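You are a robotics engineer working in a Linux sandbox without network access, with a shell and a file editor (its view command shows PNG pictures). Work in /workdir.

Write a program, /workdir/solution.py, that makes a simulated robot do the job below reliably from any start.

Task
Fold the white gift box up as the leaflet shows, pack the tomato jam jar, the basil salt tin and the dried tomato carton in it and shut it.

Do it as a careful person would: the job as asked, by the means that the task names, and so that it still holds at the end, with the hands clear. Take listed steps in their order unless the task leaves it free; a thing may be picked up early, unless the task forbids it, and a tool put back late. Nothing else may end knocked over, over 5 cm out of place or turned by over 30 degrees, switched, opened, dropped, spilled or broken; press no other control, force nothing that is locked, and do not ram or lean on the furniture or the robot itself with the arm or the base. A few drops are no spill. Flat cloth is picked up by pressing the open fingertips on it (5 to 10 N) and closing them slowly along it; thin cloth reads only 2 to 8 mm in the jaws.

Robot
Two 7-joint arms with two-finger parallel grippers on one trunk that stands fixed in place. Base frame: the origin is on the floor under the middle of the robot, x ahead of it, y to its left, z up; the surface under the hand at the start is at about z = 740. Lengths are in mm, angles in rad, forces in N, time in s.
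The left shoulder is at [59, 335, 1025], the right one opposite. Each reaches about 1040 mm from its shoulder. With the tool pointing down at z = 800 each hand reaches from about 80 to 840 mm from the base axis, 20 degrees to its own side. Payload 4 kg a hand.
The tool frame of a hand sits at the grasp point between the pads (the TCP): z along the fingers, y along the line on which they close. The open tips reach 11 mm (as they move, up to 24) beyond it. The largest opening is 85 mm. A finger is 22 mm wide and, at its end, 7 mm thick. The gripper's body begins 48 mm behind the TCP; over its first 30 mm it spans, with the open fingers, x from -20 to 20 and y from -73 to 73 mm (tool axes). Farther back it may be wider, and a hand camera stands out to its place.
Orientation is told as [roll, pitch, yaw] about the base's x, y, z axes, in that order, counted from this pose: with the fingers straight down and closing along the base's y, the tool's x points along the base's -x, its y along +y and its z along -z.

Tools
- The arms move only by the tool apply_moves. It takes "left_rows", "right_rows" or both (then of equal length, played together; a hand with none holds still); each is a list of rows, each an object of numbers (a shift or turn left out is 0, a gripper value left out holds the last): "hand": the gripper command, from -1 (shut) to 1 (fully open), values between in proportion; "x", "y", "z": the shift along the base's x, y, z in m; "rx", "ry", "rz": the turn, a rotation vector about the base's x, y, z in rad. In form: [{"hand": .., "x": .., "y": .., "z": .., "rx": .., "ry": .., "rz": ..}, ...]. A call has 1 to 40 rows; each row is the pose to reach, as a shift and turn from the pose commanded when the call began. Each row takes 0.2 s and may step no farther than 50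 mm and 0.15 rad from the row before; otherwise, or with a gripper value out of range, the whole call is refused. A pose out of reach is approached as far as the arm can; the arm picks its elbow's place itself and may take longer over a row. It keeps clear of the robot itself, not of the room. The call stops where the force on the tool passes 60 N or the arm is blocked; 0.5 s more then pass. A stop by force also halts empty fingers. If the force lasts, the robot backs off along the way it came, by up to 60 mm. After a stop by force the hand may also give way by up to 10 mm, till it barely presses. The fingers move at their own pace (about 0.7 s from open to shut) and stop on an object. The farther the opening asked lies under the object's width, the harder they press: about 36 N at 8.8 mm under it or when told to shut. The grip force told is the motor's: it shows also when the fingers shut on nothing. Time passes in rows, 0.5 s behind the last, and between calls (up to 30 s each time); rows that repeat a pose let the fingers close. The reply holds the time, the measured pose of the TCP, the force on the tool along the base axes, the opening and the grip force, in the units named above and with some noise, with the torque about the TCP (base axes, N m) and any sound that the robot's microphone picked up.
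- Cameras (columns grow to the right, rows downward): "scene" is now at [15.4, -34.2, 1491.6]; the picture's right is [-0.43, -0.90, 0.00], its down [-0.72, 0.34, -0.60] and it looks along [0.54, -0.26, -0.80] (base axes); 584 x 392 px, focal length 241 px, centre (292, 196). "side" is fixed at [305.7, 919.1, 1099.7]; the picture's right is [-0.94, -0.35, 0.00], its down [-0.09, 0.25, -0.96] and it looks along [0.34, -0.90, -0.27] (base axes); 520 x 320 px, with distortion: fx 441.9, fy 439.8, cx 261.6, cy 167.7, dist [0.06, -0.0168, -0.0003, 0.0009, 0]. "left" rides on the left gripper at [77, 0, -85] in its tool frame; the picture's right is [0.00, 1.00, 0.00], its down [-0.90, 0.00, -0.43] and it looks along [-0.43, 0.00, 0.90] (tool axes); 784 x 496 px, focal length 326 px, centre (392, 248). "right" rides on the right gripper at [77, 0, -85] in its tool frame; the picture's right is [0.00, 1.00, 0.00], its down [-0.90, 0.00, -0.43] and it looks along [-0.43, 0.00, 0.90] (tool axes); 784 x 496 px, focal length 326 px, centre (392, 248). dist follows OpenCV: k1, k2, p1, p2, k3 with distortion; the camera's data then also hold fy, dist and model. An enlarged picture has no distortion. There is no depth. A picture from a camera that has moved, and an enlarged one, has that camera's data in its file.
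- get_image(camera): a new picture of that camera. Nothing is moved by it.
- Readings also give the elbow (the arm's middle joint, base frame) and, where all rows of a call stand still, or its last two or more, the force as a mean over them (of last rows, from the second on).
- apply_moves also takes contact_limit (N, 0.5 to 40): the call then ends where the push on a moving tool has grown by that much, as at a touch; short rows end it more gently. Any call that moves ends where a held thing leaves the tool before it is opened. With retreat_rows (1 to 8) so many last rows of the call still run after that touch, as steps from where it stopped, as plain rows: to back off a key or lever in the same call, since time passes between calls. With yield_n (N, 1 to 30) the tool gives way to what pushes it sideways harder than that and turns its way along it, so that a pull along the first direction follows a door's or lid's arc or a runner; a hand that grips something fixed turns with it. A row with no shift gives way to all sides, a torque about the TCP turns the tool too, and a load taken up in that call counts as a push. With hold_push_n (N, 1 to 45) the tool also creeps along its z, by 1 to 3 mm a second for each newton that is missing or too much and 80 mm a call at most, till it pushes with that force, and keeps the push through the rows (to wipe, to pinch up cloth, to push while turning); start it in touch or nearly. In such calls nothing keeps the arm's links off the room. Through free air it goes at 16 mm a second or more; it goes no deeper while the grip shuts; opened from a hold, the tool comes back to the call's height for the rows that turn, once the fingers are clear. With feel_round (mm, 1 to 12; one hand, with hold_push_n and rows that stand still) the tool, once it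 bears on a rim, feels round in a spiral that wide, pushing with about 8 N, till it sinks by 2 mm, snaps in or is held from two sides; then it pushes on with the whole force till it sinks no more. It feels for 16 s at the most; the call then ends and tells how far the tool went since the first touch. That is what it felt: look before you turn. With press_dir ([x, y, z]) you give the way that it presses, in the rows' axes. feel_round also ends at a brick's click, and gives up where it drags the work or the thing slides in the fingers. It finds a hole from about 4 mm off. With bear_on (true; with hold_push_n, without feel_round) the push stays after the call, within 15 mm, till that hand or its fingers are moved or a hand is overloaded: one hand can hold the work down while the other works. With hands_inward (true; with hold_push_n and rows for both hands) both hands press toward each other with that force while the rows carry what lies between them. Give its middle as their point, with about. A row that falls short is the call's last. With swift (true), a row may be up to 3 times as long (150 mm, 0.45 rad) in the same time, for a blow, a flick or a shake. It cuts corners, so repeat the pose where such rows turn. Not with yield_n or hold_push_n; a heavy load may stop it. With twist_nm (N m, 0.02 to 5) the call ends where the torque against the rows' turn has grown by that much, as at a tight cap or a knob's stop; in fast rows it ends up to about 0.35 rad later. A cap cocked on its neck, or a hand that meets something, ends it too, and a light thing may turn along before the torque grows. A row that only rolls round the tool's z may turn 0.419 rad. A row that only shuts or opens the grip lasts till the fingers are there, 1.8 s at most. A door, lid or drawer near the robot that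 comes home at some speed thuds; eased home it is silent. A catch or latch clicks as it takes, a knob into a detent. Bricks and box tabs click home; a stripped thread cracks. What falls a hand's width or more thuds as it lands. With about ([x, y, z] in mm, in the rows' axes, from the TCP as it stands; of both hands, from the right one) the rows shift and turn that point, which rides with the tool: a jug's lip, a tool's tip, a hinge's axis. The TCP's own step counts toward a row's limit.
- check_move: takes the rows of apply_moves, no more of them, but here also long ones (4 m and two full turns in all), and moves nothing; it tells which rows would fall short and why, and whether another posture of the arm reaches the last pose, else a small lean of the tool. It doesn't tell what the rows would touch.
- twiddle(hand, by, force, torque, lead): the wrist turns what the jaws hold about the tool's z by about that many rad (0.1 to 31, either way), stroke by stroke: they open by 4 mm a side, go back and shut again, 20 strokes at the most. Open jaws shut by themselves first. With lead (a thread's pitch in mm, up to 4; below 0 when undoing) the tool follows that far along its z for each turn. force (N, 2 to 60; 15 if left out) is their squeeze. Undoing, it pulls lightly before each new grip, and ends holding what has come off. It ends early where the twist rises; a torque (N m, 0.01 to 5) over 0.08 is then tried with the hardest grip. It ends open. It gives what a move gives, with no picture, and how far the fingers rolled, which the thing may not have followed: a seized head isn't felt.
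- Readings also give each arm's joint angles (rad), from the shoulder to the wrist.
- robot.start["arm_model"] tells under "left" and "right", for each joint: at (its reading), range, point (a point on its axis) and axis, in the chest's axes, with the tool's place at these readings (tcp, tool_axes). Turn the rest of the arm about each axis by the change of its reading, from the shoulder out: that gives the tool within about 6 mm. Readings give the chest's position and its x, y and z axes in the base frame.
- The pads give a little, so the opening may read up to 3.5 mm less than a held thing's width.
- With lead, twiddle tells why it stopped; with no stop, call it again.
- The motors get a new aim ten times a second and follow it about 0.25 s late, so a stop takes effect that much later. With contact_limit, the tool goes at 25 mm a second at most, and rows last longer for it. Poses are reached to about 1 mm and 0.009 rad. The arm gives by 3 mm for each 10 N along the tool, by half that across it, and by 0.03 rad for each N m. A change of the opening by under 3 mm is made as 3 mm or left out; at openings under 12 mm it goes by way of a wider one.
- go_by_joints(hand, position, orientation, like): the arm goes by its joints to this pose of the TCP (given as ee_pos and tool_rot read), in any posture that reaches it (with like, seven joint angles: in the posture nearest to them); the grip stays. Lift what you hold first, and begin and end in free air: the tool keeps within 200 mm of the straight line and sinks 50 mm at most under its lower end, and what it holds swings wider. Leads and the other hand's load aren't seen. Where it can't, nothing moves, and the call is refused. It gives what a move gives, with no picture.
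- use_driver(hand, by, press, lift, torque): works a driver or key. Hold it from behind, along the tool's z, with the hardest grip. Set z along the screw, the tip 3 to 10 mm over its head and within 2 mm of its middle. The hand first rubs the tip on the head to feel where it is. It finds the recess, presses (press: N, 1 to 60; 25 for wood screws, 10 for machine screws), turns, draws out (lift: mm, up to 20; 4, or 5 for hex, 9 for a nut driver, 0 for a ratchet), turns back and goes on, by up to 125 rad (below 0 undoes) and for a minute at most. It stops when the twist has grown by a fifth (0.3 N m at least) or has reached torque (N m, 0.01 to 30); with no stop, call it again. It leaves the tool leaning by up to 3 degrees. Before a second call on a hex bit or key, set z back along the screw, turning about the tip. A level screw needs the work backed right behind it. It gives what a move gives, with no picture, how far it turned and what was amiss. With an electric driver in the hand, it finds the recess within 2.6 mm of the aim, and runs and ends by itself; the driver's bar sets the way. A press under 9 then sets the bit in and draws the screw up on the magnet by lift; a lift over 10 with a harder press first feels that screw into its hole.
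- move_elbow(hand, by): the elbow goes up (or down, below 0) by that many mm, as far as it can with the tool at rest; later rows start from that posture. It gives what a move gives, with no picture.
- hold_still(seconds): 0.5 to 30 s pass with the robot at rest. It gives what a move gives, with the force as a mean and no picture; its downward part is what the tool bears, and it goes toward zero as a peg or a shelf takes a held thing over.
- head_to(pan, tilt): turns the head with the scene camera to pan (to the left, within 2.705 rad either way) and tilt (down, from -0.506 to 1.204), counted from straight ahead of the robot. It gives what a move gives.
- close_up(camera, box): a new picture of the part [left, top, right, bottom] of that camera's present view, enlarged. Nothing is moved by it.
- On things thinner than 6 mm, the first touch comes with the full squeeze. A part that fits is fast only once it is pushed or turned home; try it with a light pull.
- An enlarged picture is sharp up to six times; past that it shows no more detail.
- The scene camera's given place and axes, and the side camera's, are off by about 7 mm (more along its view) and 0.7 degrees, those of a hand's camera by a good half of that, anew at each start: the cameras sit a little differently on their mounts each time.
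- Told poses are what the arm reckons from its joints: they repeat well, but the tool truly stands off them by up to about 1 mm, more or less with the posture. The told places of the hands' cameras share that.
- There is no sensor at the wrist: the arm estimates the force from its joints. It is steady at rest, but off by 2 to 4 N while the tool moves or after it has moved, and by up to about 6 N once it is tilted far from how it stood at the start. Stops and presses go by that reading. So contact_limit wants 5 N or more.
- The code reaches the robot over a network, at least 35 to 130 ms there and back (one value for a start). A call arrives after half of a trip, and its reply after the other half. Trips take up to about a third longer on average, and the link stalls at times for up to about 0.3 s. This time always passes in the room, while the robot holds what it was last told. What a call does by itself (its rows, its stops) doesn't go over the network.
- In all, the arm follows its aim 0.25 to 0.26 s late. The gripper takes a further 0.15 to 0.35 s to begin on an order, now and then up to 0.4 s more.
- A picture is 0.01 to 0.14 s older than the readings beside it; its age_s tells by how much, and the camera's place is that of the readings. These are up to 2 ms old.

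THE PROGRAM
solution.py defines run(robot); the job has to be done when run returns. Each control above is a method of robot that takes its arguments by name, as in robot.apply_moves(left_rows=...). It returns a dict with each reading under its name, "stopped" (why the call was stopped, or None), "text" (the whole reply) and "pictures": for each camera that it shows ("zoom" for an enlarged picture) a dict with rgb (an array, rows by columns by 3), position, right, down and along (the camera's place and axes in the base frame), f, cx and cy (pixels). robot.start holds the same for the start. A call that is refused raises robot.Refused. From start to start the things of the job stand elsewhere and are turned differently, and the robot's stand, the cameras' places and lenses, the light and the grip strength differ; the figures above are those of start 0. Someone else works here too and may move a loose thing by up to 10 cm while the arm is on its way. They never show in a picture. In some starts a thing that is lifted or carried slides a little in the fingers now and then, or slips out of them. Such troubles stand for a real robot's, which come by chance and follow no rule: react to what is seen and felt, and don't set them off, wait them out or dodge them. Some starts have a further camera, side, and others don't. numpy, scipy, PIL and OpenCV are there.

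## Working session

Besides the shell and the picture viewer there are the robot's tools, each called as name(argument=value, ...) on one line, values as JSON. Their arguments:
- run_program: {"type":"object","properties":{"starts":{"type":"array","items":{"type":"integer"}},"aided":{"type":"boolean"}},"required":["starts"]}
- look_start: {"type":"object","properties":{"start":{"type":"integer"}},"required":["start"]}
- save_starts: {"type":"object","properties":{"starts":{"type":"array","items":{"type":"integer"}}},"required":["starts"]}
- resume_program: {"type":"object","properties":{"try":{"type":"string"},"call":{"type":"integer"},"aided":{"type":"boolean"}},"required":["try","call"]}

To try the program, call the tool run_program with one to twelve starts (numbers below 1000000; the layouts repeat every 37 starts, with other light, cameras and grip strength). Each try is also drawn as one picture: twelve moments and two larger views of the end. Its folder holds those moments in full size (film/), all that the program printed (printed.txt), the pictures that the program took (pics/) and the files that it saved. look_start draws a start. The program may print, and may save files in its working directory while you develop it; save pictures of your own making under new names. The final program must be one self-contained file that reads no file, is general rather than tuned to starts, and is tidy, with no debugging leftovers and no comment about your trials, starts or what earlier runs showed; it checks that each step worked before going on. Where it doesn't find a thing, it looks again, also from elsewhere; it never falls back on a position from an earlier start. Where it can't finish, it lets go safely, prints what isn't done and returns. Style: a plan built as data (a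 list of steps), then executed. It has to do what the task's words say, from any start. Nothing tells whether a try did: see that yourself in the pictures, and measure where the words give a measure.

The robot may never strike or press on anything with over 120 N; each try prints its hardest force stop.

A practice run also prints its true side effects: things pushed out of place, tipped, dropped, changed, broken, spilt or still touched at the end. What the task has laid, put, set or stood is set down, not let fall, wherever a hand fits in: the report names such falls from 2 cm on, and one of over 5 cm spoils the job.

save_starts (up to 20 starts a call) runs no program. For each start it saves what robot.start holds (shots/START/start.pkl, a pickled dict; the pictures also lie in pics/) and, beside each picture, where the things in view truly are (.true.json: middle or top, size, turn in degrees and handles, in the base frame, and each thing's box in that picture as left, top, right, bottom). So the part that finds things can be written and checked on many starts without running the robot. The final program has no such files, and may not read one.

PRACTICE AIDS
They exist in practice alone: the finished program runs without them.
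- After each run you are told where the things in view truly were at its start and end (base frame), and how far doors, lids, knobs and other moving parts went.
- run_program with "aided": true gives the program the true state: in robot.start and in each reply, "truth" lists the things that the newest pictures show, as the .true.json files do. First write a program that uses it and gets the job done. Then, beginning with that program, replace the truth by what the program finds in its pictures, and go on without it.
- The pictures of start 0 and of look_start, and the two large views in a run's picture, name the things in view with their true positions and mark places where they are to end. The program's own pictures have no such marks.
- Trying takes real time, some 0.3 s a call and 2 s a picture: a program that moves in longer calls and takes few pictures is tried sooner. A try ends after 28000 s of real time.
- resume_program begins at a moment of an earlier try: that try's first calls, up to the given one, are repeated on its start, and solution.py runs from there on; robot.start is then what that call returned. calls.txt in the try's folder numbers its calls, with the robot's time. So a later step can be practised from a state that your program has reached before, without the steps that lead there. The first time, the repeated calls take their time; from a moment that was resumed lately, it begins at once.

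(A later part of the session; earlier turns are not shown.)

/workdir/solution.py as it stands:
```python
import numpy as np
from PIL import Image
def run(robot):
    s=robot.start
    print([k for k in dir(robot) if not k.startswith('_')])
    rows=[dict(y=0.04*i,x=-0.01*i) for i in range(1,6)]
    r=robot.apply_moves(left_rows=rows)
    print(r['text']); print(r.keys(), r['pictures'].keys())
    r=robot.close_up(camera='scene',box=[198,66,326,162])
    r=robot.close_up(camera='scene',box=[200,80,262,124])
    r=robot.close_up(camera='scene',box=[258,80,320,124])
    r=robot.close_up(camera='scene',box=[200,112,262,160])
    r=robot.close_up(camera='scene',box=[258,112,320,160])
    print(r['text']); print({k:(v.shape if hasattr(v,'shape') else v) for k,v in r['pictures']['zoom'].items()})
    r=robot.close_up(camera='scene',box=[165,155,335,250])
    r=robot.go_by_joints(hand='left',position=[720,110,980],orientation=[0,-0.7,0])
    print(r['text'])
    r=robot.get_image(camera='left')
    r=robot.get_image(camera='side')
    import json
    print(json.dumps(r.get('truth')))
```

View /tmp/a.png

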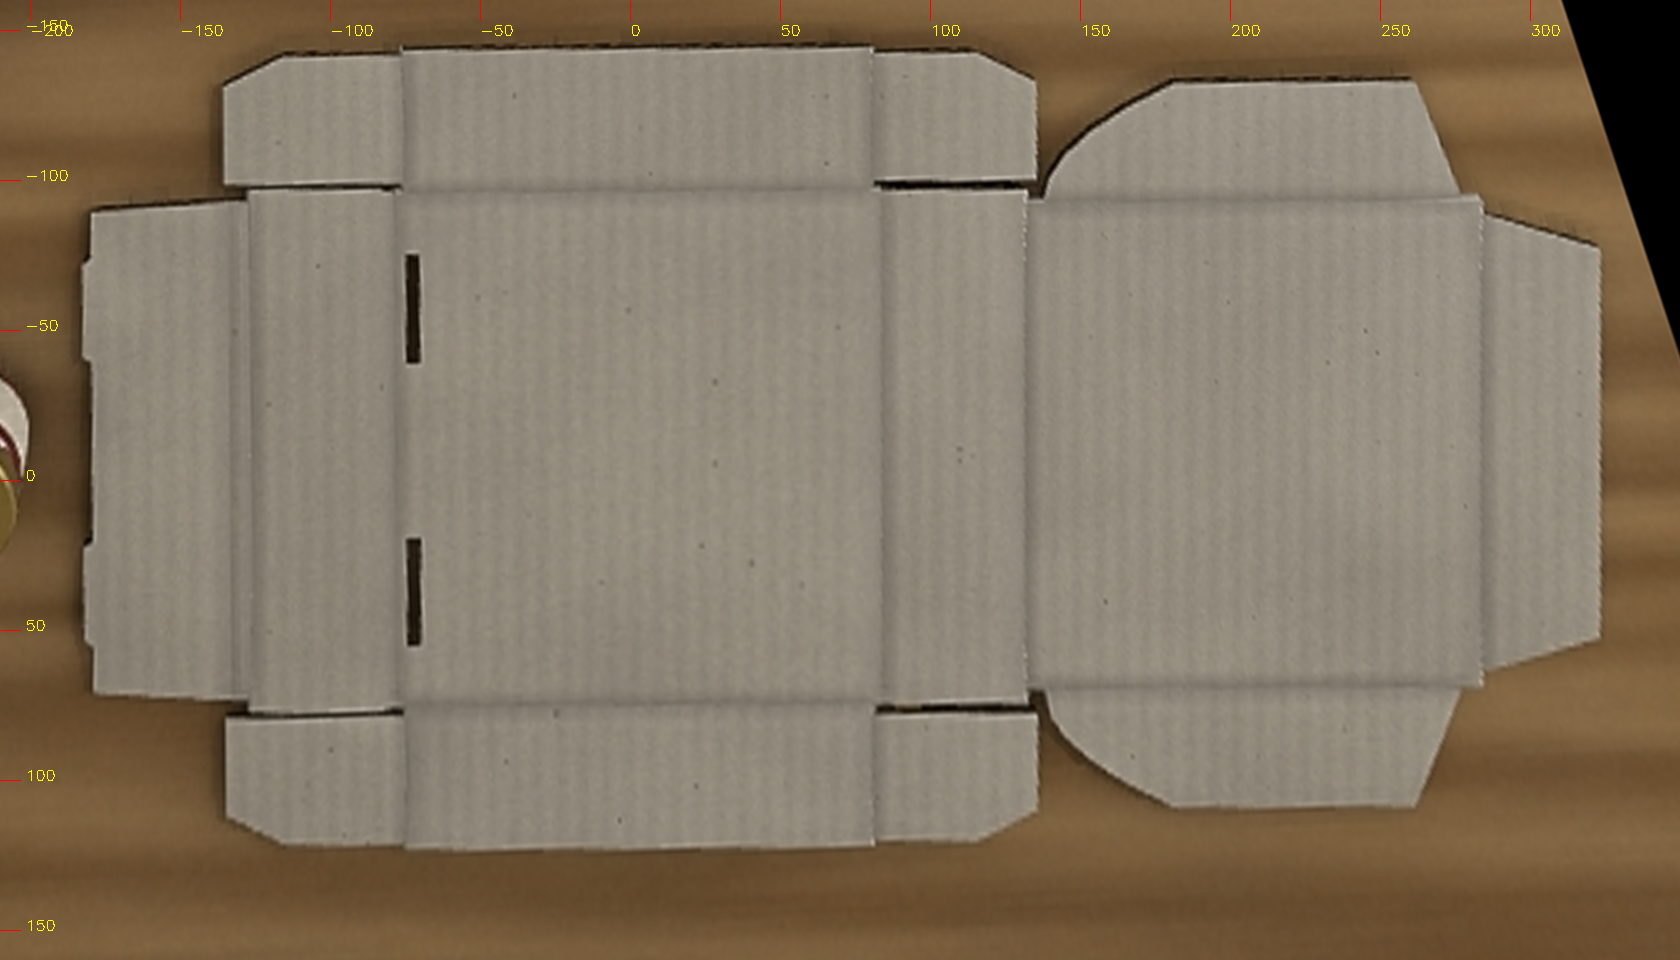

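```bash
mkdir -p /workdir/dev; cd /workdir/dev; cat > lib.py <<'E'
import math
import numpy as np
from scipy.spatial.transform import Rotation as Rot

TABLE = 740.0
TIP = 24.0
DOWN = np.diag([-1.0, 1.0, -1.0])
SIDES = ("left", "right")
SHUT, OPEN = -1.0, 1.0


def vec(*a):
    return np.array(a, float)


def turn(axis, deg):
    return Rot.from_euler(axis, deg, degrees=True).as_matrix()


def jaw(mm):
    return float(np.clip(mm / 42.5 - 1, -1, 1))


class Rig:
    def __init__(self, robot):
        self.robot = robot
        self.last = robot.start
        self.cmd, self.grip = {}, {}
        for h in SIDES:
            self.cmd[h] = self.pose(h)
            self.grip[h] = jaw(self.last[h + "_opening"])

    def pose(self, h):
        r = self.last
        return vec(*r[h + "_ee_pos"]), Rot.from_euler("xyz", r[h + "_tool_rot"]).as_matrix() @ DOWN

    def force(self, h):
        return vec(*self.last[h + "_contact_force"])

    def call(self, name, **kw):
        self.last = getattr(self.robot, name)(**kw)
        return self.last

    def move(self, left=None, right=None, step=30.0, spin=0.12, wait=0, **kw):
        paths = {h: list(p) for h, p in zip(SIDES, (left, right)) if p}
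        n = max(len(p) for p in paths.values())
        rows = {h: [] for h in paths}
        at = {h: (*self.cmd[h], self.grip[h]) for h in paths}
        for i in range(n):
            to = {}
            for h, p in paths.items():
                w = tuple(p[min(i, len(p) - 1)]) + (None, None)
                to[h] = tuple(a if b is None else b for a, b in zip(at[h], w))
            rv = {h: Rot.from_matrix(to[h][1] @ at[h][1].T).as_rotvec() for h in paths}
            k = max(1, *[math.ceil(max(np.linalg.norm(to[h][0] - at[h][0]) / step, np.linalg.norm(rv[h]) / spin) - 1e-6) for h in paths])
            for j in range(1, k + 1):
                for h in paths:
                    rows[h].append((at[h][0] + (to[h][0] - at[h][0]) * j / k, Rot.from_rotvec(rv[h] * j / k).as_matrix() @ at[h][1], to[h][2]))
            at = to
        for h in paths:
            rows[h] += [rows[h][-1]] * wait
        total = len(rows[h])
        for a in range(0, total, 40):
            args = {}
            for h in paths:
                p0, r0 = self.cmd[h]
                out = []
                for p, r, g in rows[h][a:a + 40]:
                    d = (p - p0) / 1000
                    w = Rot.from_matrix(r @ r0.T).as_rotvec()
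                    out.append(dict(zip(("hand", "x", "y", "z", "rx", "ry", "rz"), map(float, (g, *d, *w)))))
                args[h + "_rows"] = out
            self.call("apply_moves", **args, **kw)
            for h in paths:
                p, r, self.grip[h] = rows[h][min(a + 40, total) - 1]
                self.cmd[h] = self.pose(h) if self.last["stopped"] or "hold_push_n" in kw else (p, r)
            if self.last["stopped"]:
                break
        return self.last["stopped"]


class Frame:
    def __init__(self, x, y, yaw):
        self.o, self.yaw = vec(x, y, TABLE), yaw
        self.R = turn("z", yaw)

    def at(self, u, v, w):
        return self.o + self.R @ vec(u, v, w)

    def local(self, p):
        return self.R.T @ (p - self.o)

    def tip(self, u, v, w, spin=0.0, lean_u=0.0, lean_v=0.0, grip=None, off=(0, 0, TIP)):
        """Tool pose with its tip at (u, v, w); spin 0 closes along u with the camera on the lid's side."""
        r = self.R @ turn("x", -lean_v) @ turn("y", lean_u) @ turn("z", spin - 90) @ DOWN
        return self.at(u, v, w) - r @ vec(*off), r, grip
E
cat > dbg.py <<'E'

KNOWN = set()
def truth(r):
    return {t["name"].replace("white gift box ", ""): t for t in r.get("truth") or []}
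def true_frame(r):
    T = truth(r); b = vec(*T["white gift box"]["centre"]); ds = []
    for n, t in T.items():
        if "pivot" in t and n in ("lid", "lid flap", "inner wall", "wall top") and abs(t["now"]) < 1 and all(abs(T[k]["now"]) < 1 for k in ("back wall", "front wall") if k in T):
            for p in [t["centre"], t["pivot"]] + t.get("handles", []):
                d = (vec(*p) - b)[:2] * (1 if "lid" in n else -1); ds.append(d * np.linalg.norm(d))
    yaw = T["white gift box"]["yaw"]
    if ds:
        v = np.sum(ds, 0); y2 = math.degrees(math.atan2(-v[0], v[1]))
        if abs((y2 - yaw + 180) % 360 - 180) < 1: yaw = y2
    return Frame(b[0], b[1], yaw)
ABBR = {"left side": "LS", "right side": "RS", "left front ear": "LFE", "right front ear": "RFE", "left back ear": "LBE", "right back ear": "RBE", "front wall": "FW", "wall top": "WT", "inner wall": "IW", "back wall": "BW", "lid": "LID", "lid flap": "FL", "left lid wing": "LW", "right lid wing": "RW"}
def show(g, tag, F=None, cam=None):
    r = g.last
    extra = [l for l in r["text"].split("\n") if not any(l.startswith(k) for k in ("time_s", "left_", "right_", "chest", "head", "left joints", "right joints"))]
    s = f"[{tag}] t={r['time_s']}"
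    for h in SIDES:
        p, R = g.pose(h); t = p + R[:, 2] * TIP; f = g.force(h)
        if F: t = F.local(t); f = F.R.T @ f
        s += f" {h[0].upper()}tip={np.round(t,1).tolist()} e={np.linalg.norm(p-g.cmd[h][0]):.1f} f={np.round(f).astype(int).tolist()}"
    if cam:
        keep = g.last
        r = g.robot.get_image(camera=cam)
    T = truth(r)
    if "white gift box" in T:
        b = T["white gift box"]; s += f" box={b['centre']},{b['yaw']},{b['tilt']}"
    s += " " + " ".join(f"{ABBR[n]}={T[n]['now']:.0f}" for n in ABBR if n in T and abs(T[n]["now"]) >= 1)
    print(s.replace(", ", ","), *extra)
E
cat > e1.py <<'E'

def run(robot):
    g = Rig(robot); F = true_frame(robot.start)
    print(F.o, F.yaw)
    g.move(left=[F.tip(150, 0, 60, 90, grip=SHUT)], right=[F.tip(-50, 0, 60, 90, lean_u=-15, grip=SHUT)])
    show(g, "above", F)
    g.move(left=[F.tip(150, 0, 10, 90)], right=[F.tip(-50, 0, 10, 90, lean_u=-15)], wait=2)
    show(g, "near", F)
    g.move(left=[F.tip(150, 0, -6, 90)], step=1, contact_limit=6)
    show(g, "touch", F)
    g.call("hold_still", seconds=1); show(g, "still", F)
    p, r = g.cmd["left"]
    g.move(left=[(p + vec(0, 0, 1), r)], wait=3); show(g, "+1", F)
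    g.move(left=[(p + vec(0, 0, 2), r)], wait=3); show(g, "+2", F)
    g.move(left=[(p + vec(0, 0, 3), r)], wait=3); show(g, "+3", F)
    g.move(left=[(p + vec(0, 0, 2), r)], wait=3); show(g, "+2", F)
    g.move(right=[F.tip(-50, 0, -4, 90, lean_u=-15)], step=1, contact_limit=15); show(g, "hold", F)
    g.call("hold_still", seconds=1); show(g, "still", F, "side")
    w0 = F.local(g.cmd["left"][0])[2] - TIP
    for u in (147, 146, 145, 144, 143):
        g.move(left=[F.tip(u, 0, w0, 90)], wait=2); show(g, f"u{u}", F)
    for th in (5, 10, 20, 30, 45, 60, 75, 90, 105):
        t = math.radians(th)
        g.move(left=[F.tip(86.5 + 46 * math.cos(t) + 11 + 1.5*math.sin(t), 0, w0 + 48 * math.sin(t) * (1 if th<45 else 0.8), 90)], step=2, wait=1); show(g, f"th{th}", F, "side" if th in (10, 45, 90) else None)
    g.move(left=[F.tip(150, 0, 40, 90)], step=5, wait=1); show(g, "off", F, "scene")
    g.call("hold_still", seconds=10); show(g, "still", F, "scene")
E
cat > mk.sh <<'E'
#!/bin/bash
cd /workdir/dev; cat "$@" > ../solution.py; python3 -m py_compile ../solution.py
E
chmod +x mk.sh; ./mk.sh lib.py dbg.py e1.py
```

```text
(no output)
```

run_program(starts=[19], aided=true)

```text
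start 19: the program ran to its end; ended at 59 s after 32 calls; force stops 0; side effects: none; picture: runs/004_start19/film.png
truly, at the start (base frame, mm): white gift box middle [543.0, 70.0, 741.0], turned 82.0 degrees; tomato jam jar middle [776.0, -75.0, 759.0], turned 177.0 degrees; white gift box inside top [542.0, 70.0, 743.0], turned 82.0 degrees; basil salt tin middle [490.0, -127.0, 753.0], turned -69.0 degrees; dried tomato carton middle [597.0, -149.0, 753.0], turned 21.0 degrees; white gift box right back ear middle [454.0, 194.0, 741.0], turned to 0.0 degrees (shut 90.0, open 0.0); white gift box back wall middle [439.0, 84.0, 741.0], turned to -0.0 degrees (shut 90.0, open 0.0); white gift box right lid wing middle [350.0, 198.0, 741.0], turned to 0.0 degrees (shut 90.0, open 0.0); white gift box lid middle [339.0, 98.0, 741.0], turned to 0.0 degrees (shut 90.0, open 0.0); white gift box right side middle [559.0, 179.0, 741.0], turned to 0.0 degrees (shut 90.0, open 0.0); white gift box left back ear middle [424.0, -25.0, 741.0], turned to 0.0 degrees (shut 90.0, open 0.0); white gift box left side middle [528.0, -40.0, 741.0], turned to 0.0 degrees (shut 90.0, open 0.0); white gift box left lid wing middle [322.0, -1.0, 741.0], turned to 0.0 degrees (shut 90.0, open 0.0); white gift box lid flap middle [244.0, 111.0, 741.0], turned to 0.0 degrees (shut 90.0, open 0.0); white gift box left front ear middle [635.0, -54.0, 741.0], turned to -0.0 degrees (shut 90.0, open 0.0); white gift box right front ear middle [665.0, 165.0, 741.0], turned to -0.0 degrees (shut 90.0, open 0.0)
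truly, at the end (base frame, mm): white gift box middle [543.0, 68.0, 742.0], turned 82.0 degrees; tomato jam jar middle [776.0, -75.0, 759.0], turned 177.0 degrees; white gift box inside top [541.0, 68.0, 743.0], turned 82.0 degrees; basil salt tin middle [490.0, -127.0, 753.0], turned -69.0 degrees; dried tomato carton middle [597.0, -149.0, 753.0], turned 21.0 degrees; white gift box left side middle [527.0, -42.0, 742.0], turned to -0.0 degrees (shut 90.0, open 0.0); white gift box right side middle [559.0, 177.0, 742.0], turned to -0.0 degrees (shut 90.0, open 0.0); white gift box left back ear middle [423.0, -27.0, 742.0], turned to 0.0 degrees (shut 90.0, open 0.0); white gift box left front ear middle [634.0, -57.0, 742.0], turned to 0.0 degrees (shut 90.0, open 0.0); white gift box right back ear middle [455.0, 192.0, 742.0], turned to 0.0 degrees (shut 90.0, open 0.0); white gift box back wall middle [438.0, 83.0, 742.0], turned to -0.0 degrees (shut 90.0, open 0.0); white gift box front wall middle [648.0, 53.0, 741.0], turned to 0.0 degrees (shut 90.0, open 0.0); white gift box right front ear middle [665.0, 162.0, 742.0], turned to 0.0 degrees (shut 90.0, open 0.0); white gift box wall top middle [675.0, 49.0, 742.0], turned to -0.0 degrees (shut 90.0, open 0.0); white gift box inner wall middle [702.0, 45.0, 742.0], turned to 0.0 degrees (shut 90.0, open 0.0); white gift box left lid wing middle [321.0, -2.0, 741.0], turned to 0.0 degrees (shut 90.0, open 0.0)
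truly, parts that move: white gift box right back ear turns from 90 (shut) to 0 (open) degrees: 0 at the start, 0 to 0 on the way, 0 at the end; white gift box back wall turns from 90 (shut) to 0 (open) degrees: -0 at the start, -0 to -0 on the way, -0 at the end; white gift box right lid wing turns from 90 (shut) to 0 (open) degrees: 0 at the start, 0 to 0 on the way, 0 at the end; white gift box lid turns from 90 (shut) to 0 (open) degrees: 0 at the start, 0 to 0 on the way, 0 at the end; white gift box right side turns from 90 (shut) to 0 (open) degrees: 0 at the start, 0 to 0 on the way, -0 at the end; white gift box left back ear turns from 90 (shut) to 0 (open) degrees: 0 at the start, 0 to 0 on the way, 0 at the end; white gift box left side turns from 90 (shut) to 0 (open) degrees: 0 at the start, 0 to 0 on the way, -0 at the end; white gift box left lid wing turns from 90 (shut) to 0 (open) degrees: 0 at the start, 0 to 0 on the way, 0 at the end
-1,-1,2] box=[543.0,70.0,741.0],82.0,0 
[+3] t=14.8 Ltip=[149.8,-0.2,2.9] e=0.3 f=[1,-2,1] Rtip=[-67.8,1.4,19.4] e=20.0 f=[-1,-1,2] box=[543.0,70.0,741.0],82.0,0 
[+2] t=16.2 Ltip=[149.7,0.1,2.0] e=0.3 f=[1,-3,1] Rtip=[-67.8,1.4,19.4] e=20.0 f=[-1,-1,2] box=[543.0,70.0,741.0],82.0,0 
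[hold] t=19.7 Ltip=[149.6,0.1,2.0] e=0.4 f=[1,-3,1] Rtip=[-67.6,1.4,5.6] e=19.9 f=[-1,0,1] box=[543.0,70.0,741.0],82.0,0 
[still] t=21.3 Ltip=[149.6,0.1,2.0] e=0.4 f=[1,-2,1] Rtip=[-67.5,1.3,5.8] e=19.9 f=[-1,0,1] box=[543.0,70.0,741.0],82.0,0 
[u147] t=22.7 Ltip=[146.5,0.7,2.1] e=0.9 f=[2,-3,2] Rtip=[-67.5,1.4,5.7] e=19.9 f=[-2,0,1] box=[543.0,70.0,741.0],82.0,0 
[u146] t=23.9 Ltip=[145.7,0.3,2.1] e=0.5 f=[2,-3,2] Rtip=[-67.5,1.4,5.7] e=19.9 f=[-2,-1,1] box=[543.0,70.0,741.0],82.0,0 
[u145] t=25.2 Ltip=[144.8,0.1,2.0] e=0.3 f=[2,-2,2] Rtip=[-67.5,1.4,5.7] e=19.9 f=[-1,0,1] box=[543.0,70.0,742.0],82.0,0 
[u144] t=26.4 Ltip=[143.7,-0.2,1.9] e=0.4 f=[2,-2,2] Rtip=[-67.5,1.4,5.7] e=19.9 f=[-1,-1,1] box=[543.0,69.0,742.0],82.0,0 
[u143] t=27.6 Ltip=[142.7,-0.1,2.1] e=0.5 f=[2,-2,2] Rtip=[-67.5,1.4,5.7] e=19.9 f=[-1,0,1] box=[543.0,68.0,742.0],82.0,0 
[th5] t=29.1 Ltip=[143.7,0.1,5.7] e=0.3 f=[1,-1,2] Rtip=[-67.5,1.4,5.7] e=19.9 f=[-1,0,1] box=[543.0,68.0,742.0],82.0,0 
[th10] t=30.5 Ltip=[143.5,0.2,10.4] e=0.5 f=[1,-1,0] Rtip=[-67.5,1.4,5.7] e=19.9 f=[-2,0,1] box=[543.0,68.0,742.0],82.0,0 
[th20] t=32.5 Ltip=[141.3,-0.4,18.5] e=0.5 f=[1,0,-1] Rtip=[-67.5,1.3,5.7] e=19.9 f=[-1,0,1] box=[543.0,68.0,742.0],82.0,0 
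[th30] t=34.3 Ltip=[138.2,-0.2,26.1] e=0.4 f=[1,-1,-2] Rtip=[-67.6,1.3,5.7] e=19.9 f=[-1,0,1] box=[543.0,68.0,742.0],82.0,0 
[th45] t=36.0 Ltip=[131.3,0.1,29.2] e=0.3 f=[3,-1,-1] Rtip=[-67.5,1.4,5.7] e=19.9 f=[-1,0,1] box=[543.0,68.0,742.0],82.0,0 
[th60] t=38.2 Ltip=[121.8,0.4,35.3] e=0.4 f=[2,-1,-1] Rtip=[-67.6,1.3,5.7] e=19.9 f=[-1,0,1] box=[543.0,68.0,742.0],82.0,0 
[th75] t=40.2 Ltip=[111.2,0.3,39.3] e=0.5 f=[1,-1,0] Rtip=[-67.5,1.3,5.7] e=19.9 f=[-2,0,1] box=[543.0,68.0,742.0],82.0,0 
[th90] t=42.3 Ltip=[98.6,0.1,40.3] e=0.5 f=[1,-1,0] Rtip=[-67.6,1.3,5.7] e=19.9 f=[-1,0,1] box=[543.0,68.0,742.0],82.0,0 
[th105] t=44.6 Ltip=[87.2,-0.2,38.9] e=0.3 f=[2,-1,1] Rtip=[-67.6,1.3,5.7] e=19.9 f=[-1,0,1] box=[543.0,68.0,742.0],82.0,0 
[off] t=48.1 Ltip=[150.4,0.0,40.0] e=0.3 f=[1,-2,1] Rtip=[-67.5,1.4,5.7] e=19.9 f=[-1,0,1] box=[543.0,68.0,742.0],82.0,0 
[still] t=58.9 Ltip=[150.3,0.1,39.9] e=0.2 f=[1,-2,1] Rtip=[-67.5,1.4,5.7] e=19.9 f=[-1,0,1] box=[543.0,68.0,742.0],82.0,0
```

```bash
cd /workdir; head -12 runs/004_start19/printed.txt | cut -c1-600
```

```text
[543.  70. 740.] 82.13234804260534
[above] t=3.9 Ltip=[149.9,-0.2,59.4] e=0.7 f=[1,-1,1] Rtip=[-68.3,1.1,69.5] e=20.4 f=[0,-1,3] box=[543.0,70.0,741.0],82.0,0  right hand out of reach, approached as far as the arm can: row 13 (row 13: joint 7 at its end (1 is at the shoulder); short by 20.0 mm and 0.087 rad)
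[near] t=5.4 Ltip=[150.0,0.3,10.2] e=0.3 f=[0,-3,1] Rtip=[-67.8,1.5,19.2] e=19.9 f=[-1,-1,2] box=[543.0,70.0,741.0],82.0,0 
[touch] t=8.9 Ltip=[150.0,0.1,-0.2] e=0.0 f=[1,-1,1] Rtip=[-67.8,1.4,19.4] e=20.0 f=[-1,-1,2] box=[543.0,70.0,741.0],82.0,0  stopped in row 14 (left hand): the force on the tool changed by as much as was asked; the commanded pose now lies on the row's line, as far along as the tool got
[still] t=10.5 Ltip=[149.9,-0.1,-0.2] e=0.2 f=[1,-2,1] Rtip=[-67.8,1.4,19.4] e=20.0 f=[-1,-1,2] box=[543.0,70.0,741.0],82.0,0 
[+1] t=11.9 Ltip=[149.6,0.1,0.8] e=0.3 f=[1,-2,0] Rtip=[-67.8,1.4,19.4] e=20.0 f=[-1,-1,1] box=[543.0,70.0,741.0],82.0,0 
[+2] t=13.4 Ltip=[149.7,-0.2,1.9] e=0.4 f=[1,-2,0] Rtip=[-67.8,1.4,19.4] e=20.0 f=[-1,-1,2] box=[543.0,70.0,741.0],82.0,0 
[+3] t=14.8 Ltip=[149.8,-0.2,2.9] e=0.3 f=[1,-2,1] Rtip=[-67.8,1.4,19.4] e=20.0 f=[-1,-1,2] box=[543.0,70.0,741.0],82.0,0 
[+2] t=16.2 Ltip=[149.7,0.1,2.0] e=0.3 f=[1,-3,1] Rtip=[-67.8,1.4,19.4] e=20.0 f=[-1,-1,2] box=[543.0,70.0,741.0],82.0,0 
[hold] t=19.7 Ltip=[149.6,0.1,2.0] e=0.4 f=[1,-3,1] Rtip=[-67.6,1.4,5.6] e=19.9 f=[-1,0,1] box=[543.0,70.0,741.0],82.0,0 
[still] t=21.3 Ltip=[149.6,0.1,2.0] e=0.4 f=[1,-2,1] Rtip=[-67.5,1.3,5.8] e=19.9 f=[-1,0,1] box=[543.0,70.0,741.0],82.0,0 
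[u147] t=22.7 Ltip=[146.5,0.7,2.1] e=0.9 f=[2,-3,2] Rtip=[-67.5,1.4,5.7] e=19.9 f=[-2,0,1] box=[543.0,70.0,741.0],82.0,0 
```

View /workdir/runs/004_start19/film.png

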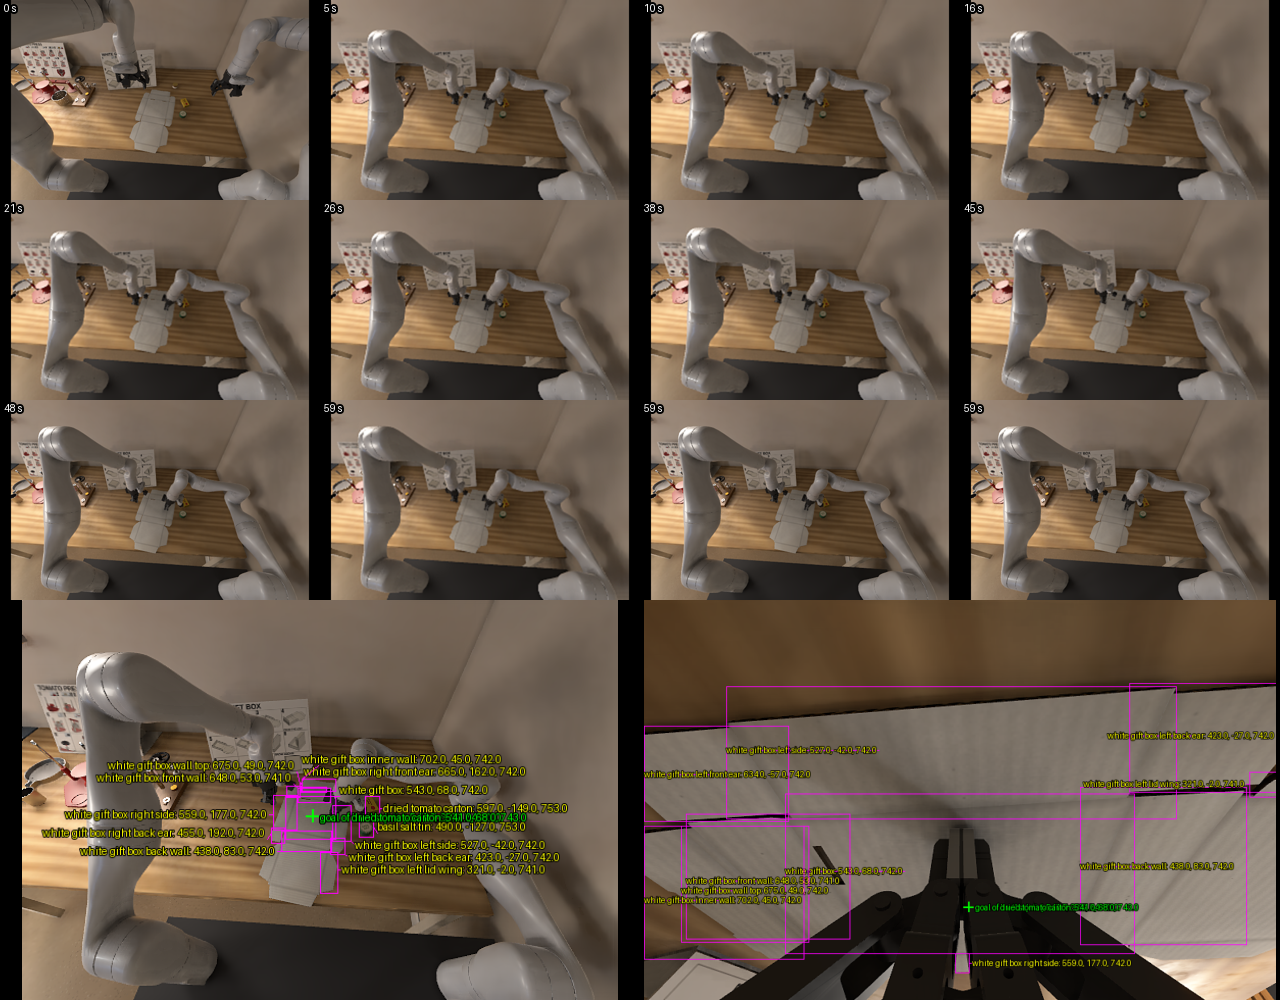

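```bash
cd /workdir/dev; python3 - <<'E'
s=open('lib.py').read()
s=s.replace('''self.cmd[h] = self.pose(h) if self.last["stopped"] or "hold_push_n" in kw else (p, r)''','''short = h + " hand out of reach" in self.last["text"]
                self.cmd[h] = self.pose(h) if short or self.last["stopped"] or "hold_push_n" in kw else (p, r)''')
open('lib.py','w').write(s)
s=open('dbg.py').read()
s=s.replace('''print(s.replace(", ", ","), *extra)''','''print(s.replace(", ", ","), *[e[:150] for e in extra])''')
s=s.replace('''    for h in SIDES:
        p, R''','''    for h in hands or SIDES:
        p, R''').replace("cam=None):","cam=None, hands=None):")
open('dbg.py','w').write(s)
E
cat > e1.py <<'E'

def run(robot):
    g = Rig(robot); F = true_frame(robot.start); L=["left"]
    robot.get_image(camera="side")
    g.move(left=[F.tip(150, 0, 60, 90, grip=SHUT)], right=[F.tip(-50, 0, 60, 0, lean_u=-15, grip=SHUT)])
    g.move(left=[F.tip(150, 0, 10, 90)], right=[F.tip(-50, 0, 10, 0, lean_u=-15)], wait=2)
    g.move(right=[F.tip(-50, 0, -4, 0, lean_u=-15)], step=1, contact_limit=5); show(g, "hold", F)
    p, r = g.cmd["right"]
    for d in (2,4,6):
        g.move(right=[(p - vec(0, 0, d), r)], wait=3); show(g, f"-{d}", F, hands=["right"])
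    w0=0.7
    for u in (150, 146, 145, 144, 143):
        g.move(left=[F.tip(u, 0, w0, 90)], wait=2); show(g, f"u{u}", F, hands=L)
    for th in (5, 10, 20, 30, 45, 60, 75, 90, 105):
        t = math.radians(th)
        g.move(left=[F.tip(86.5 + 46 * math.cos(t) + 11 + 1.5*math.sin(t), 0, w0 + 48 * math.sin(t) * (1 if th<45 else 0.8), 90)], step=2, wait=1); show(g, f"th{th}", F, "side" if th in (10, 90) else None, hands=L)
    g.move(left=[F.tip(150, 0, 40, 90)], step=5, wait=1); show(g, "off", F)
    g.call("hold_still", seconds=10); show(g, "still", F, "scene")
E
./mk.sh lib.py dbg.py e1.py
```

```text
(no output)
```

run_program(starts=[19], aided=true)

```text
start 19: the program ran to its end; ended at 50 s after 26 calls; force stops 0; side effects: gift is still touched; picture: runs/005_start19/film.png
truly, at the start (base frame, mm): white gift box middle [543.0, 70.0, 741.0], turned 82.0 degrees; tomato jam jar middle [776.0, -75.0, 759.0], turned 177.0 degrees; white gift box inside top [542.0, 70.0, 743.0], turned 82.0 degrees; basil salt tin middle [490.0, -127.0, 753.0], turned -69.0 degrees; dried tomato carton middle [597.0, -149.0, 753.0], turned 21.0 degrees; white gift box right back ear middle [454.0, 194.0, 741.0], turned to 0.0 degrees (shut 90.0, open 0.0); white gift box back wall middle [439.0, 84.0, 741.0], turned to -0.0 degrees (shut 90.0, open 0.0); white gift box right lid wing middle [350.0, 198.0, 741.0], turned to 0.0 degrees (shut 90.0, open 0.0); white gift box lid middle [339.0, 98.0, 741.0], turned to 0.0 degrees (shut 90.0, open 0.0); white gift box right side middle [559.0, 179.0, 741.0], turned to 0.0 degrees (shut 90.0, open 0.0); white gift box left back ear middle [424.0, -25.0, 741.0], turned to 0.0 degrees (shut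 90.0, open 0.0); white gift box left side middle [528.0, -40.0, 741.0], turned to 0.0 degrees (shut 90.0, open 0.0); white gift box left lid wing middle [322.0, -1.0, 741.0], turned to 0.0 degrees (shut 90.0, open 0.0); white gift box lid flap middle [244.0, 111.0, 741.0], turned to 0.0 degrees (shut 90.0, open 0.0); white gift box left front ear middle [635.0, -54.0, 741.0], turned to -0.0 degrees (shut 90.0, open 0.0); white gift box right front ear middle [665.0, 165.0, 741.0], turned to -0.0 degrees (shut 90.0, open 0.0)
truly, at the end (base frame, mm): white gift box middle [544.0, 70.0, 741.0], turned 82.0 degrees; tomato jam jar middle [776.0, -75.0, 759.0], turned 177.0 degrees; white gift box inside top [542.0, 70.0, 743.0], turned 82.0 degrees; basil salt tin middle [490.0, -127.0, 753.0], turned -69.0 degrees; dried tomato carton middle [597.0, -149.0, 753.0], turned 21.0 degrees; white gift box left side middle [529.0, -39.0, 741.0], turned to 0.0 degrees (shut 90.0, open 0.0); white gift box right side middle [559.0, 180.0, 742.0], turned to 1.3 degrees (shut 90.0, open 0.0); white gift box left back ear middle [424.0, -25.0, 741.0], turned to 0.0 degrees (shut 90.0, open 0.0); white gift box left front ear middle [635.0, -54.0, 742.0], turned to -0.0 degrees (shut 90.0, open 0.0); white gift box back wall middle [439.0, 85.0, 741.0], turned to 0.0 degrees (shut 90.0, open 0.0); white gift box front wall middle [649.0, 56.0, 742.0], turned to 0.0 degrees (shut 90.0, open 0.0); white gift box right back ear middle [455.0, 194.0, 742.0], turned to -0.0 degrees (shut 90.0, open 0.0); white gift box right front ear middle [666.0, 165.0, 742.0], turned to -0.0 degrees (shut 90.0, open 0.0); white gift box wall top middle [676.0, 52.0, 742.0], turned to -0.0 degrees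 (shut 90.0, open 0.0); white gift box inner wall middle [702.0, 48.0, 742.0], turned to -0.0 degrees (shut 90.0, open 0.0); white gift box left lid wing middle [323.0, 0.0, 741.0], turned to 0.0 degrees (shut 90.0, open 0.0)
truly, parts that move: white gift box right back ear turns from 90 (shut) to 0 (open) degrees: 0 at the start, 0 to 0 on the way, -0 at the end; white gift box back wall turns from 90 (shut) to 0 (open) degrees: -0 at the start, -0 to -0 on the way, 0 at the end; white gift box right lid wing turns from 90 (shut) to 0 (open) degrees: 0 at the start, 0 to 0 on the way, -0 at the end; white gift box lid turns from 90 (shut) to 0 (open) degrees: 0 at the start, 0 to 0 on the way, 0 at the end; white gift box right side turns from 90 (shut) to 0 (open) degrees: 0 at the start, 0 to 1.3 on the way, 1.3 at the end; white gift box left back ear turns from 90 (shut) to 0 (open) degrees: 0 at the start, 0 to 0 on the way, 0 at the end; white gift box left side turns from 90 (shut) to 0 (open) degrees: 0 at the start, 0 to 0 on the way, 0 at the end; white gift box left lid wing turns from 90 (shut) to 0 (open) degrees: 0 at the start, 0 to 0 on the way, 0 at the end
[hold] t=8.4 Ltip=[149.8,0.2,10.2] e=0.4 f=[0,-2,1] Rtip=[-51.1,-0.6,3.7] e=0.0 f=[-1,1,3] box=[543.0,70.0,741.0],82.0,0  stopped in row 11 (right hand): the force on the tool changed by as much as was asked; the commanded pose now lies on the row's line, as far along as 
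[-2] t=9.9 Rtip=[-51.1,-0.6,3.5] e=1.8 f=[-1,0,5] box=[543.0,70.0,741.0],82.0,0 
[-4] t=11.3 Rtip=[-51.1,-0.5,2.9] e=3.2 f=[-2,2,9] box=[543.0,70.0,741.0],82.0,0 
[-6] t=12.9 Rtip=[-51.1,-0.6,2.8] e=5.1 f=[-4,4,12] box=[543.0,70.0,741.0],82.0,0 
[u150] t=14.1 Ltip=[149.8,0.7,1.0] e=0.8 f=[0,-1,1] box=[543.0,70.0,741.0],82.0,0 
[u146] t=15.4 Ltip=[145.7,0.5,0.4] e=0.7 f=[0,0,1] box=[543.0,70.0,741.0],82.0,0 
[u145] t=16.6 Ltip=[145.0,0.3,0.6] e=0.4 f=[1,0,1] box=[543.0,70.0,741.0],82.0,0 
[u144] t=17.8 Ltip=[145.0,0.3,0.6] e=1.0 f=[3,0,1] box=[543.0,70.0,741.0],82.0,0 
[u143] t=19.1 Ltip=[144.9,0.3,0.7] e=1.8 f=[4,0,1] box=[543.0,70.0,741.0],82.0,0 
[th5] t=20.5 Ltip=[143.0,0.6,4.8] e=0.8 f=[2,-1,1] box=[544.0,70.0,741.0],82.0,0 RS=1
[th10] t=21.9 Ltip=[142.5,-0.2,8.9] e=0.6 f=[1,-1,1] box=[544.0,70.0,741.0],82.0,0 RS=1
[th20] t=23.9 Ltip=[141.3,0.3,17.3] e=0.4 f=[1,0,0] box=[544.0,70.0,741.0],82.0,0 RS=1
[th30] t=25.8 Ltip=[138.3,-0.2,25.3] e=0.6 f=[0,-1,1] box=[544.0,70.0,741.0],82.0,0 RS=1
[th45] t=27.4 Ltip=[130.4,0.4,28.2] e=0.9 f=[0,-2,0] box=[544.0,70.0,741.0],82.0,0 RS=1
[th60] t=29.6 Ltip=[121.9,0.1,34.4] e=0.5 f=[1,-1,1] box=[544.0,70.0,741.0],82.0,0 RS=1
[th75] t=31.6 Ltip=[111.1,0.4,37.9] e=0.5 f=[2,-2,1] box=[544.0,70.0,741.0],82.0,0 RS=1
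[th90] t=33.6 Ltip=[99.3,0.3,39.1] e=0.4 f=[2,-2,1] box=[544.0,70.0,741.0],82.0,0 RS=1
[th105] t=36.0 Ltip=[87.2,0.3,37.9] e=0.4 f=[3,-1,0] box=[544.0,70.0,741.0],82.0,0 RS=1
[off] t=39.5 Ltip=[150.2,-0.2,40.1] e=0.3 f=[1,-1,0] Rtip=[-50.6,-0.9,2.8] e=5.1 f=[-3,3,12] box=[544.0,70.0,741.0],82.0,0 RS=1
[still] t=50.1 Ltip=[150.1,-0.2,40.0] e=0.2 f=[1,-1,0] Rtip=[-50.5,-1.0,2.8] e=5.1 f=[-3,3,12] box=[544.0,70.0,741.0],82.0,0 RS=1
```

```bash
cd /workdir/dev; cat > e1.py <<'E'

def run(robot):
    g = Rig(robot); F = true_frame(robot.start); L=["left"]
    robot.get_image(camera="side")
    g.move(left=[F.tip(150, 0, 60, 90, grip=SHUT)], right=[F.tip(-50, 0, 60, 0, lean_u=-15, grip=SHUT)])
    g.move(left=[F.tip(150, 0, 10, 90)], right=[F.tip(-50, 0, 10, 0, lean_u=-15)], wait=2)
    g.move(right=[F.tip(-50, 0, -12, 0, lean_u=-15)], step=3, wait=3); show(g, "hold", F)
    w0=0.7
    for pre in (4, 6, 9):
        g.move(left=[F.tip(152, 0, 10, 90),F.tip(152, 0, w0, 90)], step=5, wait=2)
        g.move(left=[F.tip(145.5-pre, 0, w0, 90)], step=2, wait=2); show(g, f"pre{pre}", F, hands=L)
        for th in (3, 8, 15):
            t = math.radians(th)
            g.move(left=[F.tip(86.5 + 48 * math.cos(t) + 11 -pre + 1.5*math.sin(t), 0, w0 + 48 * math.sin(t), 90)], step=1, wait=1); show(g, f"th{th}", F, hands=L)
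        if truth(g.last)["right side"]["now"]>10: break
    g.move(left=[F.tip(152, 0, 13, 90)], step=5, wait=1); show(g, "off", F, hands=L)
    for th in (30, 60, 90, 105, 120):
        t = math.radians(th)
        w = {30:12, 60:25}.get(th,30)
        reach = 48*math.cos(t)+1.5 if th<90 else (w-1.5)/math.tan(t)+1.5/math.sin(t)
        g.move(left=[F.tip(86.5 + reach + 11, 0, w, 90)], step=2, wait=1); show(g, f"th{th}", F, hands=L)
        g.move(left=[F.tip(86.5 + reach + 35, 0, w, 90)], step=5, wait=1); show(g, f"off", F, hands=L)
    g.call("hold_still", seconds=10); show(g, "still", F, "scene",hands=L)
E
./mk.sh lib.py dbg.py e1.py
```

```text
(no output)
```

run_program(starts=[19], aided=true)

```text
start 19: the program ran to its end; ended at 81 s after 32 calls; force stops 0; side effects: gift is still touched; picture: runs/006_start19/film.png
truly, at the start (base frame, mm): white gift box middle [543.0, 70.0, 741.0], turned 82.0 degrees; tomato jam jar middle [776.0, -75.0, 759.0], turned 177.0 degrees; white gift box inside top [542.0, 70.0, 743.0], turned 82.0 degrees; basil salt tin middle [490.0, -127.0, 753.0], turned -69.0 degrees; dried tomato carton middle [597.0, -149.0, 753.0], turned 21.0 degrees; white gift box right back ear middle [454.0, 194.0, 741.0], turned to 0.0 degrees (shut 90.0, open 0.0); white gift box back wall middle [439.0, 84.0, 741.0], turned to -0.0 degrees (shut 90.0, open 0.0); white gift box right lid wing middle [350.0, 198.0, 741.0], turned to 0.0 degrees (shut 90.0, open 0.0); white gift box lid middle [339.0, 98.0, 741.0], turned to 0.0 degrees (shut 90.0, open 0.0); white gift box right side middle [559.0, 179.0, 741.0], turned to 0.0 degrees (shut 90.0, open 0.0); white gift box left back ear middle [424.0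, -25.0, 741.0], turned to 0.0 degrees (shut 90.0, open 0.0); white gift box left side middle [528.0, -40.0, 741.0], turned to 0.0 degrees (shut 90.0, open 0.0); white gift box left lid wing middle [322.0, -1.0, 741.0], turned to 0.0 degrees (shut 90.0, open 0.0); white gift box lid flap middle [244.0, 111.0, 741.0], turned to 0.0 degrees (shut 90.0, open 0.0); white gift box left front ear middle [635.0, -54.0, 741.0], turned to -0.0 degrees (shut 90.0, open 0.0); white gift box right front ear middle [665.0, 165.0, 741.0], turned to -0.0 degrees (shut 90.0, open 0.0)
truly, at the end (base frame, mm): white gift box middle [545.0, 71.0, 741.0], turned 82.0 degrees; tomato jam jar middle [776.0, -75.0, 759.0], turned 177.0 degrees; white gift box inside top [544.0, 71.0, 743.0], turned 82.0 degrees; basil salt tin middle [490.0, -127.0, 753.0], turned -69.0 degrees; dried tomato carton middle [597.0, -149.0, 753.0], turned 21.0 degrees; white gift box right side middle [561.0, 181.0, 742.0], turned to 0.1 degrees (shut 90.0, open 0.0); white gift box left side middle [530.0, -38.0, 742.0], turned to 0.0 degrees (shut 90.0, open 0.0); white gift box right back ear middle [457.0, 195.0, 742.0], turned to 0.0 degrees (shut 90.0, open 0.0); white gift box left back ear middle [426.0, -23.0, 742.0], turned to 0.0 degrees (shut 90.0, open 0.0); white gift box left front ear middle [636.0, -53.0, 742.0], turned to -0.0 degrees (shut 90.0, open 0.0); white gift box front wall middle [650.0, 56.0, 742.0], turned to 0.0 degrees (shut 90.0, open 0.0); white gift box right front ear middle [667.0, 165.0, 742.0], turned to 0.0 degrees (shut 90.0, open 0.0); white gift box back wall middle [441.0, 86.0, 741.0], turned to 0.0 degrees (shut 90.0, open 0.0); white gift box wall top middle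 [677.0, 52.0, 742.0], turned to -0.0 degrees (shut 90.0, open 0.0); white gift box inner wall middle [704.0, 49.0, 742.0], turned to -0.0 degrees (shut 90.0, open 0.0); white gift box right lid wing middle [352.0, 200.0, 742.0], turned to -0.0 degrees (shut 90.0, open 0.0)
truly, parts that move: white gift box right back ear turns from 90 (shut) to 0 (open) degrees: 0 at the start, 0 to 0 on the way, 0 at the end; white gift box back wall turns from 90 (shut) to 0 (open) degrees: -0 at the start, -0 to -0 on the way, 0 at the end; white gift box right lid wing turns from 90 (shut) to 0 (open) degrees: 0 at the start, 0 to 0 on the way, -0 at the end; white gift box lid turns from 90 (shut) to 0 (open) degrees: 0 at the start, 0 to 0 on the way, 0 at the end; white gift box right side turns from 90 (shut) to 0 (open) degrees: 0 at the start, 0 to 13 on the way, 0.1 at the end; white gift box left back ear turns from 90 (shut) to 0 (open) degrees: 0 at the start, 0 to 0 on the way, 0 at the end; white gift box left side turns from 90 (shut) to 0 (open) degrees: 0 at the start, 0 to 0 on the way, 0 at the end; white gift box left lid wing turns from 90 (shut) to 0 (open) degrees: 0 at the start, 0 to 0 on the way, 0 at the end
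[hold] t=8.4 Ltip=[149.8,0.6,10.5] e=0.8 f=[0,-2,1] Rtip=[-51.0,-0.9,2.8] e=14.8 f=[-8,5,25] box=[543.0,70.0,741.0],82.0,0 
[pre4] t=12.3 Ltip=[145.1,0.8,1.1] e=3.6 f=[5,0,-1] box=[544.0,70.0,741.0],82.0,0 
[th3] t=13.7 Ltip=[145.1,0.7,2.7] e=3.5 f=[6,0,-1] box=[544.0,70.0,741.0],82.0,0 RS=2
[th8] t=15.5 Ltip=[140.8,0.3,7.6] e=0.6 f=[0,0,0] box=[544.0,70.0,741.0],82.0,0 
[th15] t=17.6 Ltip=[140.3,0.4,13.1] e=0.4 f=[0,-1,-1] box=[544.0,70.0,741.0],82.0,0 
[pre6] t=22.1 Ltip=[145.4,0.8,0.6] e=5.7 f=[9,-1,3] box=[544.0,70.0,741.0],82.0,0 
[th3] t=23.5 Ltip=[145.2,0.8,2.1] e=5.5 f=[9,-2,1] box=[544.0,70.0,741.0],82.0,0 RS=2
[th8] t=25.4 Ltip=[145.0,0.7,5.8] e=5.7 f=[8,-1,0] box=[544.0,70.0,741.0],82.0,0 RS=7
[th15] t=27.4 Ltip=[138.1,0.3,13.5] e=0.5 f=[1,-2,1] box=[544.0,70.0,741.0],82.0,0 
[pre9] t=32.4 Ltip=[145.4,0.0,1.1] e=8.5 f=[14,-2,1] box=[544.0,70.0,741.0],82.0,0 
[th3] t=33.8 Ltip=[145.3,0.0,2.4] e=8.4 f=[13,-2,1] box=[544.0,70.0,741.0],82.0,0 RS=2
[th8] t=35.6 Ltip=[144.8,-0.0,6.9] e=8.1 f=[13,-2,0] box=[544.0,70.0,741.0],82.0,0 RS=7
[th15] t=37.7 Ltip=[143.6,0.2,11.8] e=8.1 f=[12,-1,-1] box=[544.0,70.0,741.0],82.0,0 RS=13
[off] t=39.3 Ltip=[151.8,-0.0,13.8] e=0.8 f=[1,-1,1] box=[544.0,70.0,741.0],82.0,0 
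[th30] t=41.5 Ltip=[139.8,0.1,12.0] e=0.8 f=[3,-1,-1] box=[544.0,70.0,741.0],82.0,0 
[off] t=43.3 Ltip=[164.1,0.7,12.7] e=1.1 f=[3,-2,1] box=[544.0,70.0,741.0],82.0,0 
[th60] t=48.6 Ltip=[122.6,0.3,25.5] e=0.7 f=[1,-2,0] box=[545.0,70.0,741.0],82.0,0 
[off] t=50.4 Ltip=[146.1,0.3,25.5] e=1.1 f=[-1,0,-2] box=[545.0,70.0,741.0],82.0,0 
[th90] t=56.2 Ltip=[98.4,0.3,29.8] e=0.7 f=[3,-1,-1] box=[545.0,71.0,741.0],82.0,0 
[off] t=58.1 Ltip=[122.6,0.7,30.8] e=1.1 f=[1,-3,0] box=[545.0,71.0,741.0],82.0,0 
[th105] t=62.1 Ltip=[91.3,-0.0,30.0] e=0.2 f=[2,-1,1] box=[545.0,71.0,741.0],82.0,0 
[off] t=64.0 Ltip=[115.3,-0.1,30.6] e=0.7 f=[0,-1,0] box=[545.0,71.0,741.0],82.0,0 
[th120] t=68.2 Ltip=[82.2,0.2,29.9] e=0.7 f=[1,-2,1] box=[545.0,71.0,741.0],82.0,0 
[off] t=70.1 Ltip=[106.2,0.4,30.3] e=0.8 f=[-1,-1,-1] box=[545.0,71.0,741.0],82.0,0 
[still] t=80.7 Ltip=[106.1,0.3,30.5] e=0.9 f=[-1,-1,0] box=[545.0,71.0,741.0],82.0,0
```

```bash
cd /workdir/dev; cat > e1.py <<'E'

def run(robot):
    g = Rig(robot); F = true_frame(robot.start); L=["left"]
    robot.get_image(camera="side")
    g.move(left=[F.tip(150, 0, 60, 90, grip=SHUT)], right=[F.tip(-50, 0, 60, 0, lean_u=-15, grip=SHUT)])
    g.move(left=[F.tip(150, 0, 10, 90)], right=[F.tip(-50, 0, 10, 0, lean_u=-15)], wait=2)
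    g.move(right=[F.tip(-50, 0, -12, 0, lean_u=-15)], step=3, wait=3)
    w0=0.7; pre=9
    g.move(left=[F.tip(152, 0, 10, 90),F.tip(152, 0, w0, 90)], step=5, wait=2)
    def arc(th):
        t=math.radians(th); return F.tip(86.5+11+(48-pre)*math.cos(t)+0.8*math.sin(t),0,1.5+(48-pre)*math.sin(t)-0.8*math.cos(t),90)
    g.move(left=[arc(0)], step=2, wait=2); show(g, f"pre{pre}", F, hands=L)
    for a,b in ((0,20),(20,40),(40,60)):
        g.move(left=[arc(t) for t in range(a+4,b+1,4)], step=10); show(g, f"th{b}", F, hands=L)
    g.move(left=[F.tip(125, 0, 60, 90),F.tip(160, 0, 50, 90),F.tip(160, 0, 10, 90)], step=10, wait=1); show(g, "off", F, hands=L)
    for th in (60, 75, 90, 105, 120, 135):
        t = math.radians(th)
        w = {60:12, 75:22, 135:25}.get(th,30)
        reach = 48*math.cos(t)+1.5 if th<90 else (w-1.5)/math.tan(t)+1.5/math.sin(t)
        p=g.cmd["left"][0].copy(); p[2]=TABLE+TIP+w
        g.move(left=[(p,None),F.tip(86.5 + reach + 11, 0, w, 90)], step=4, wait=2); show(g, f"th{th}", F, hands=L)
        g.move(left=[F.tip(86.5 + reach + 50, 0, w, 90)], step=10, wait=1); show(g, f"off", F, hands=L)
    g.call("hold_still", seconds=10); show(g, "still", F, hands=L)
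    g.call("hold_still", seconds=30); show(g, "still", F, "side",hands=L)
E
./mk.sh lib.py dbg.py e1.py
```

```text
(no output)
```

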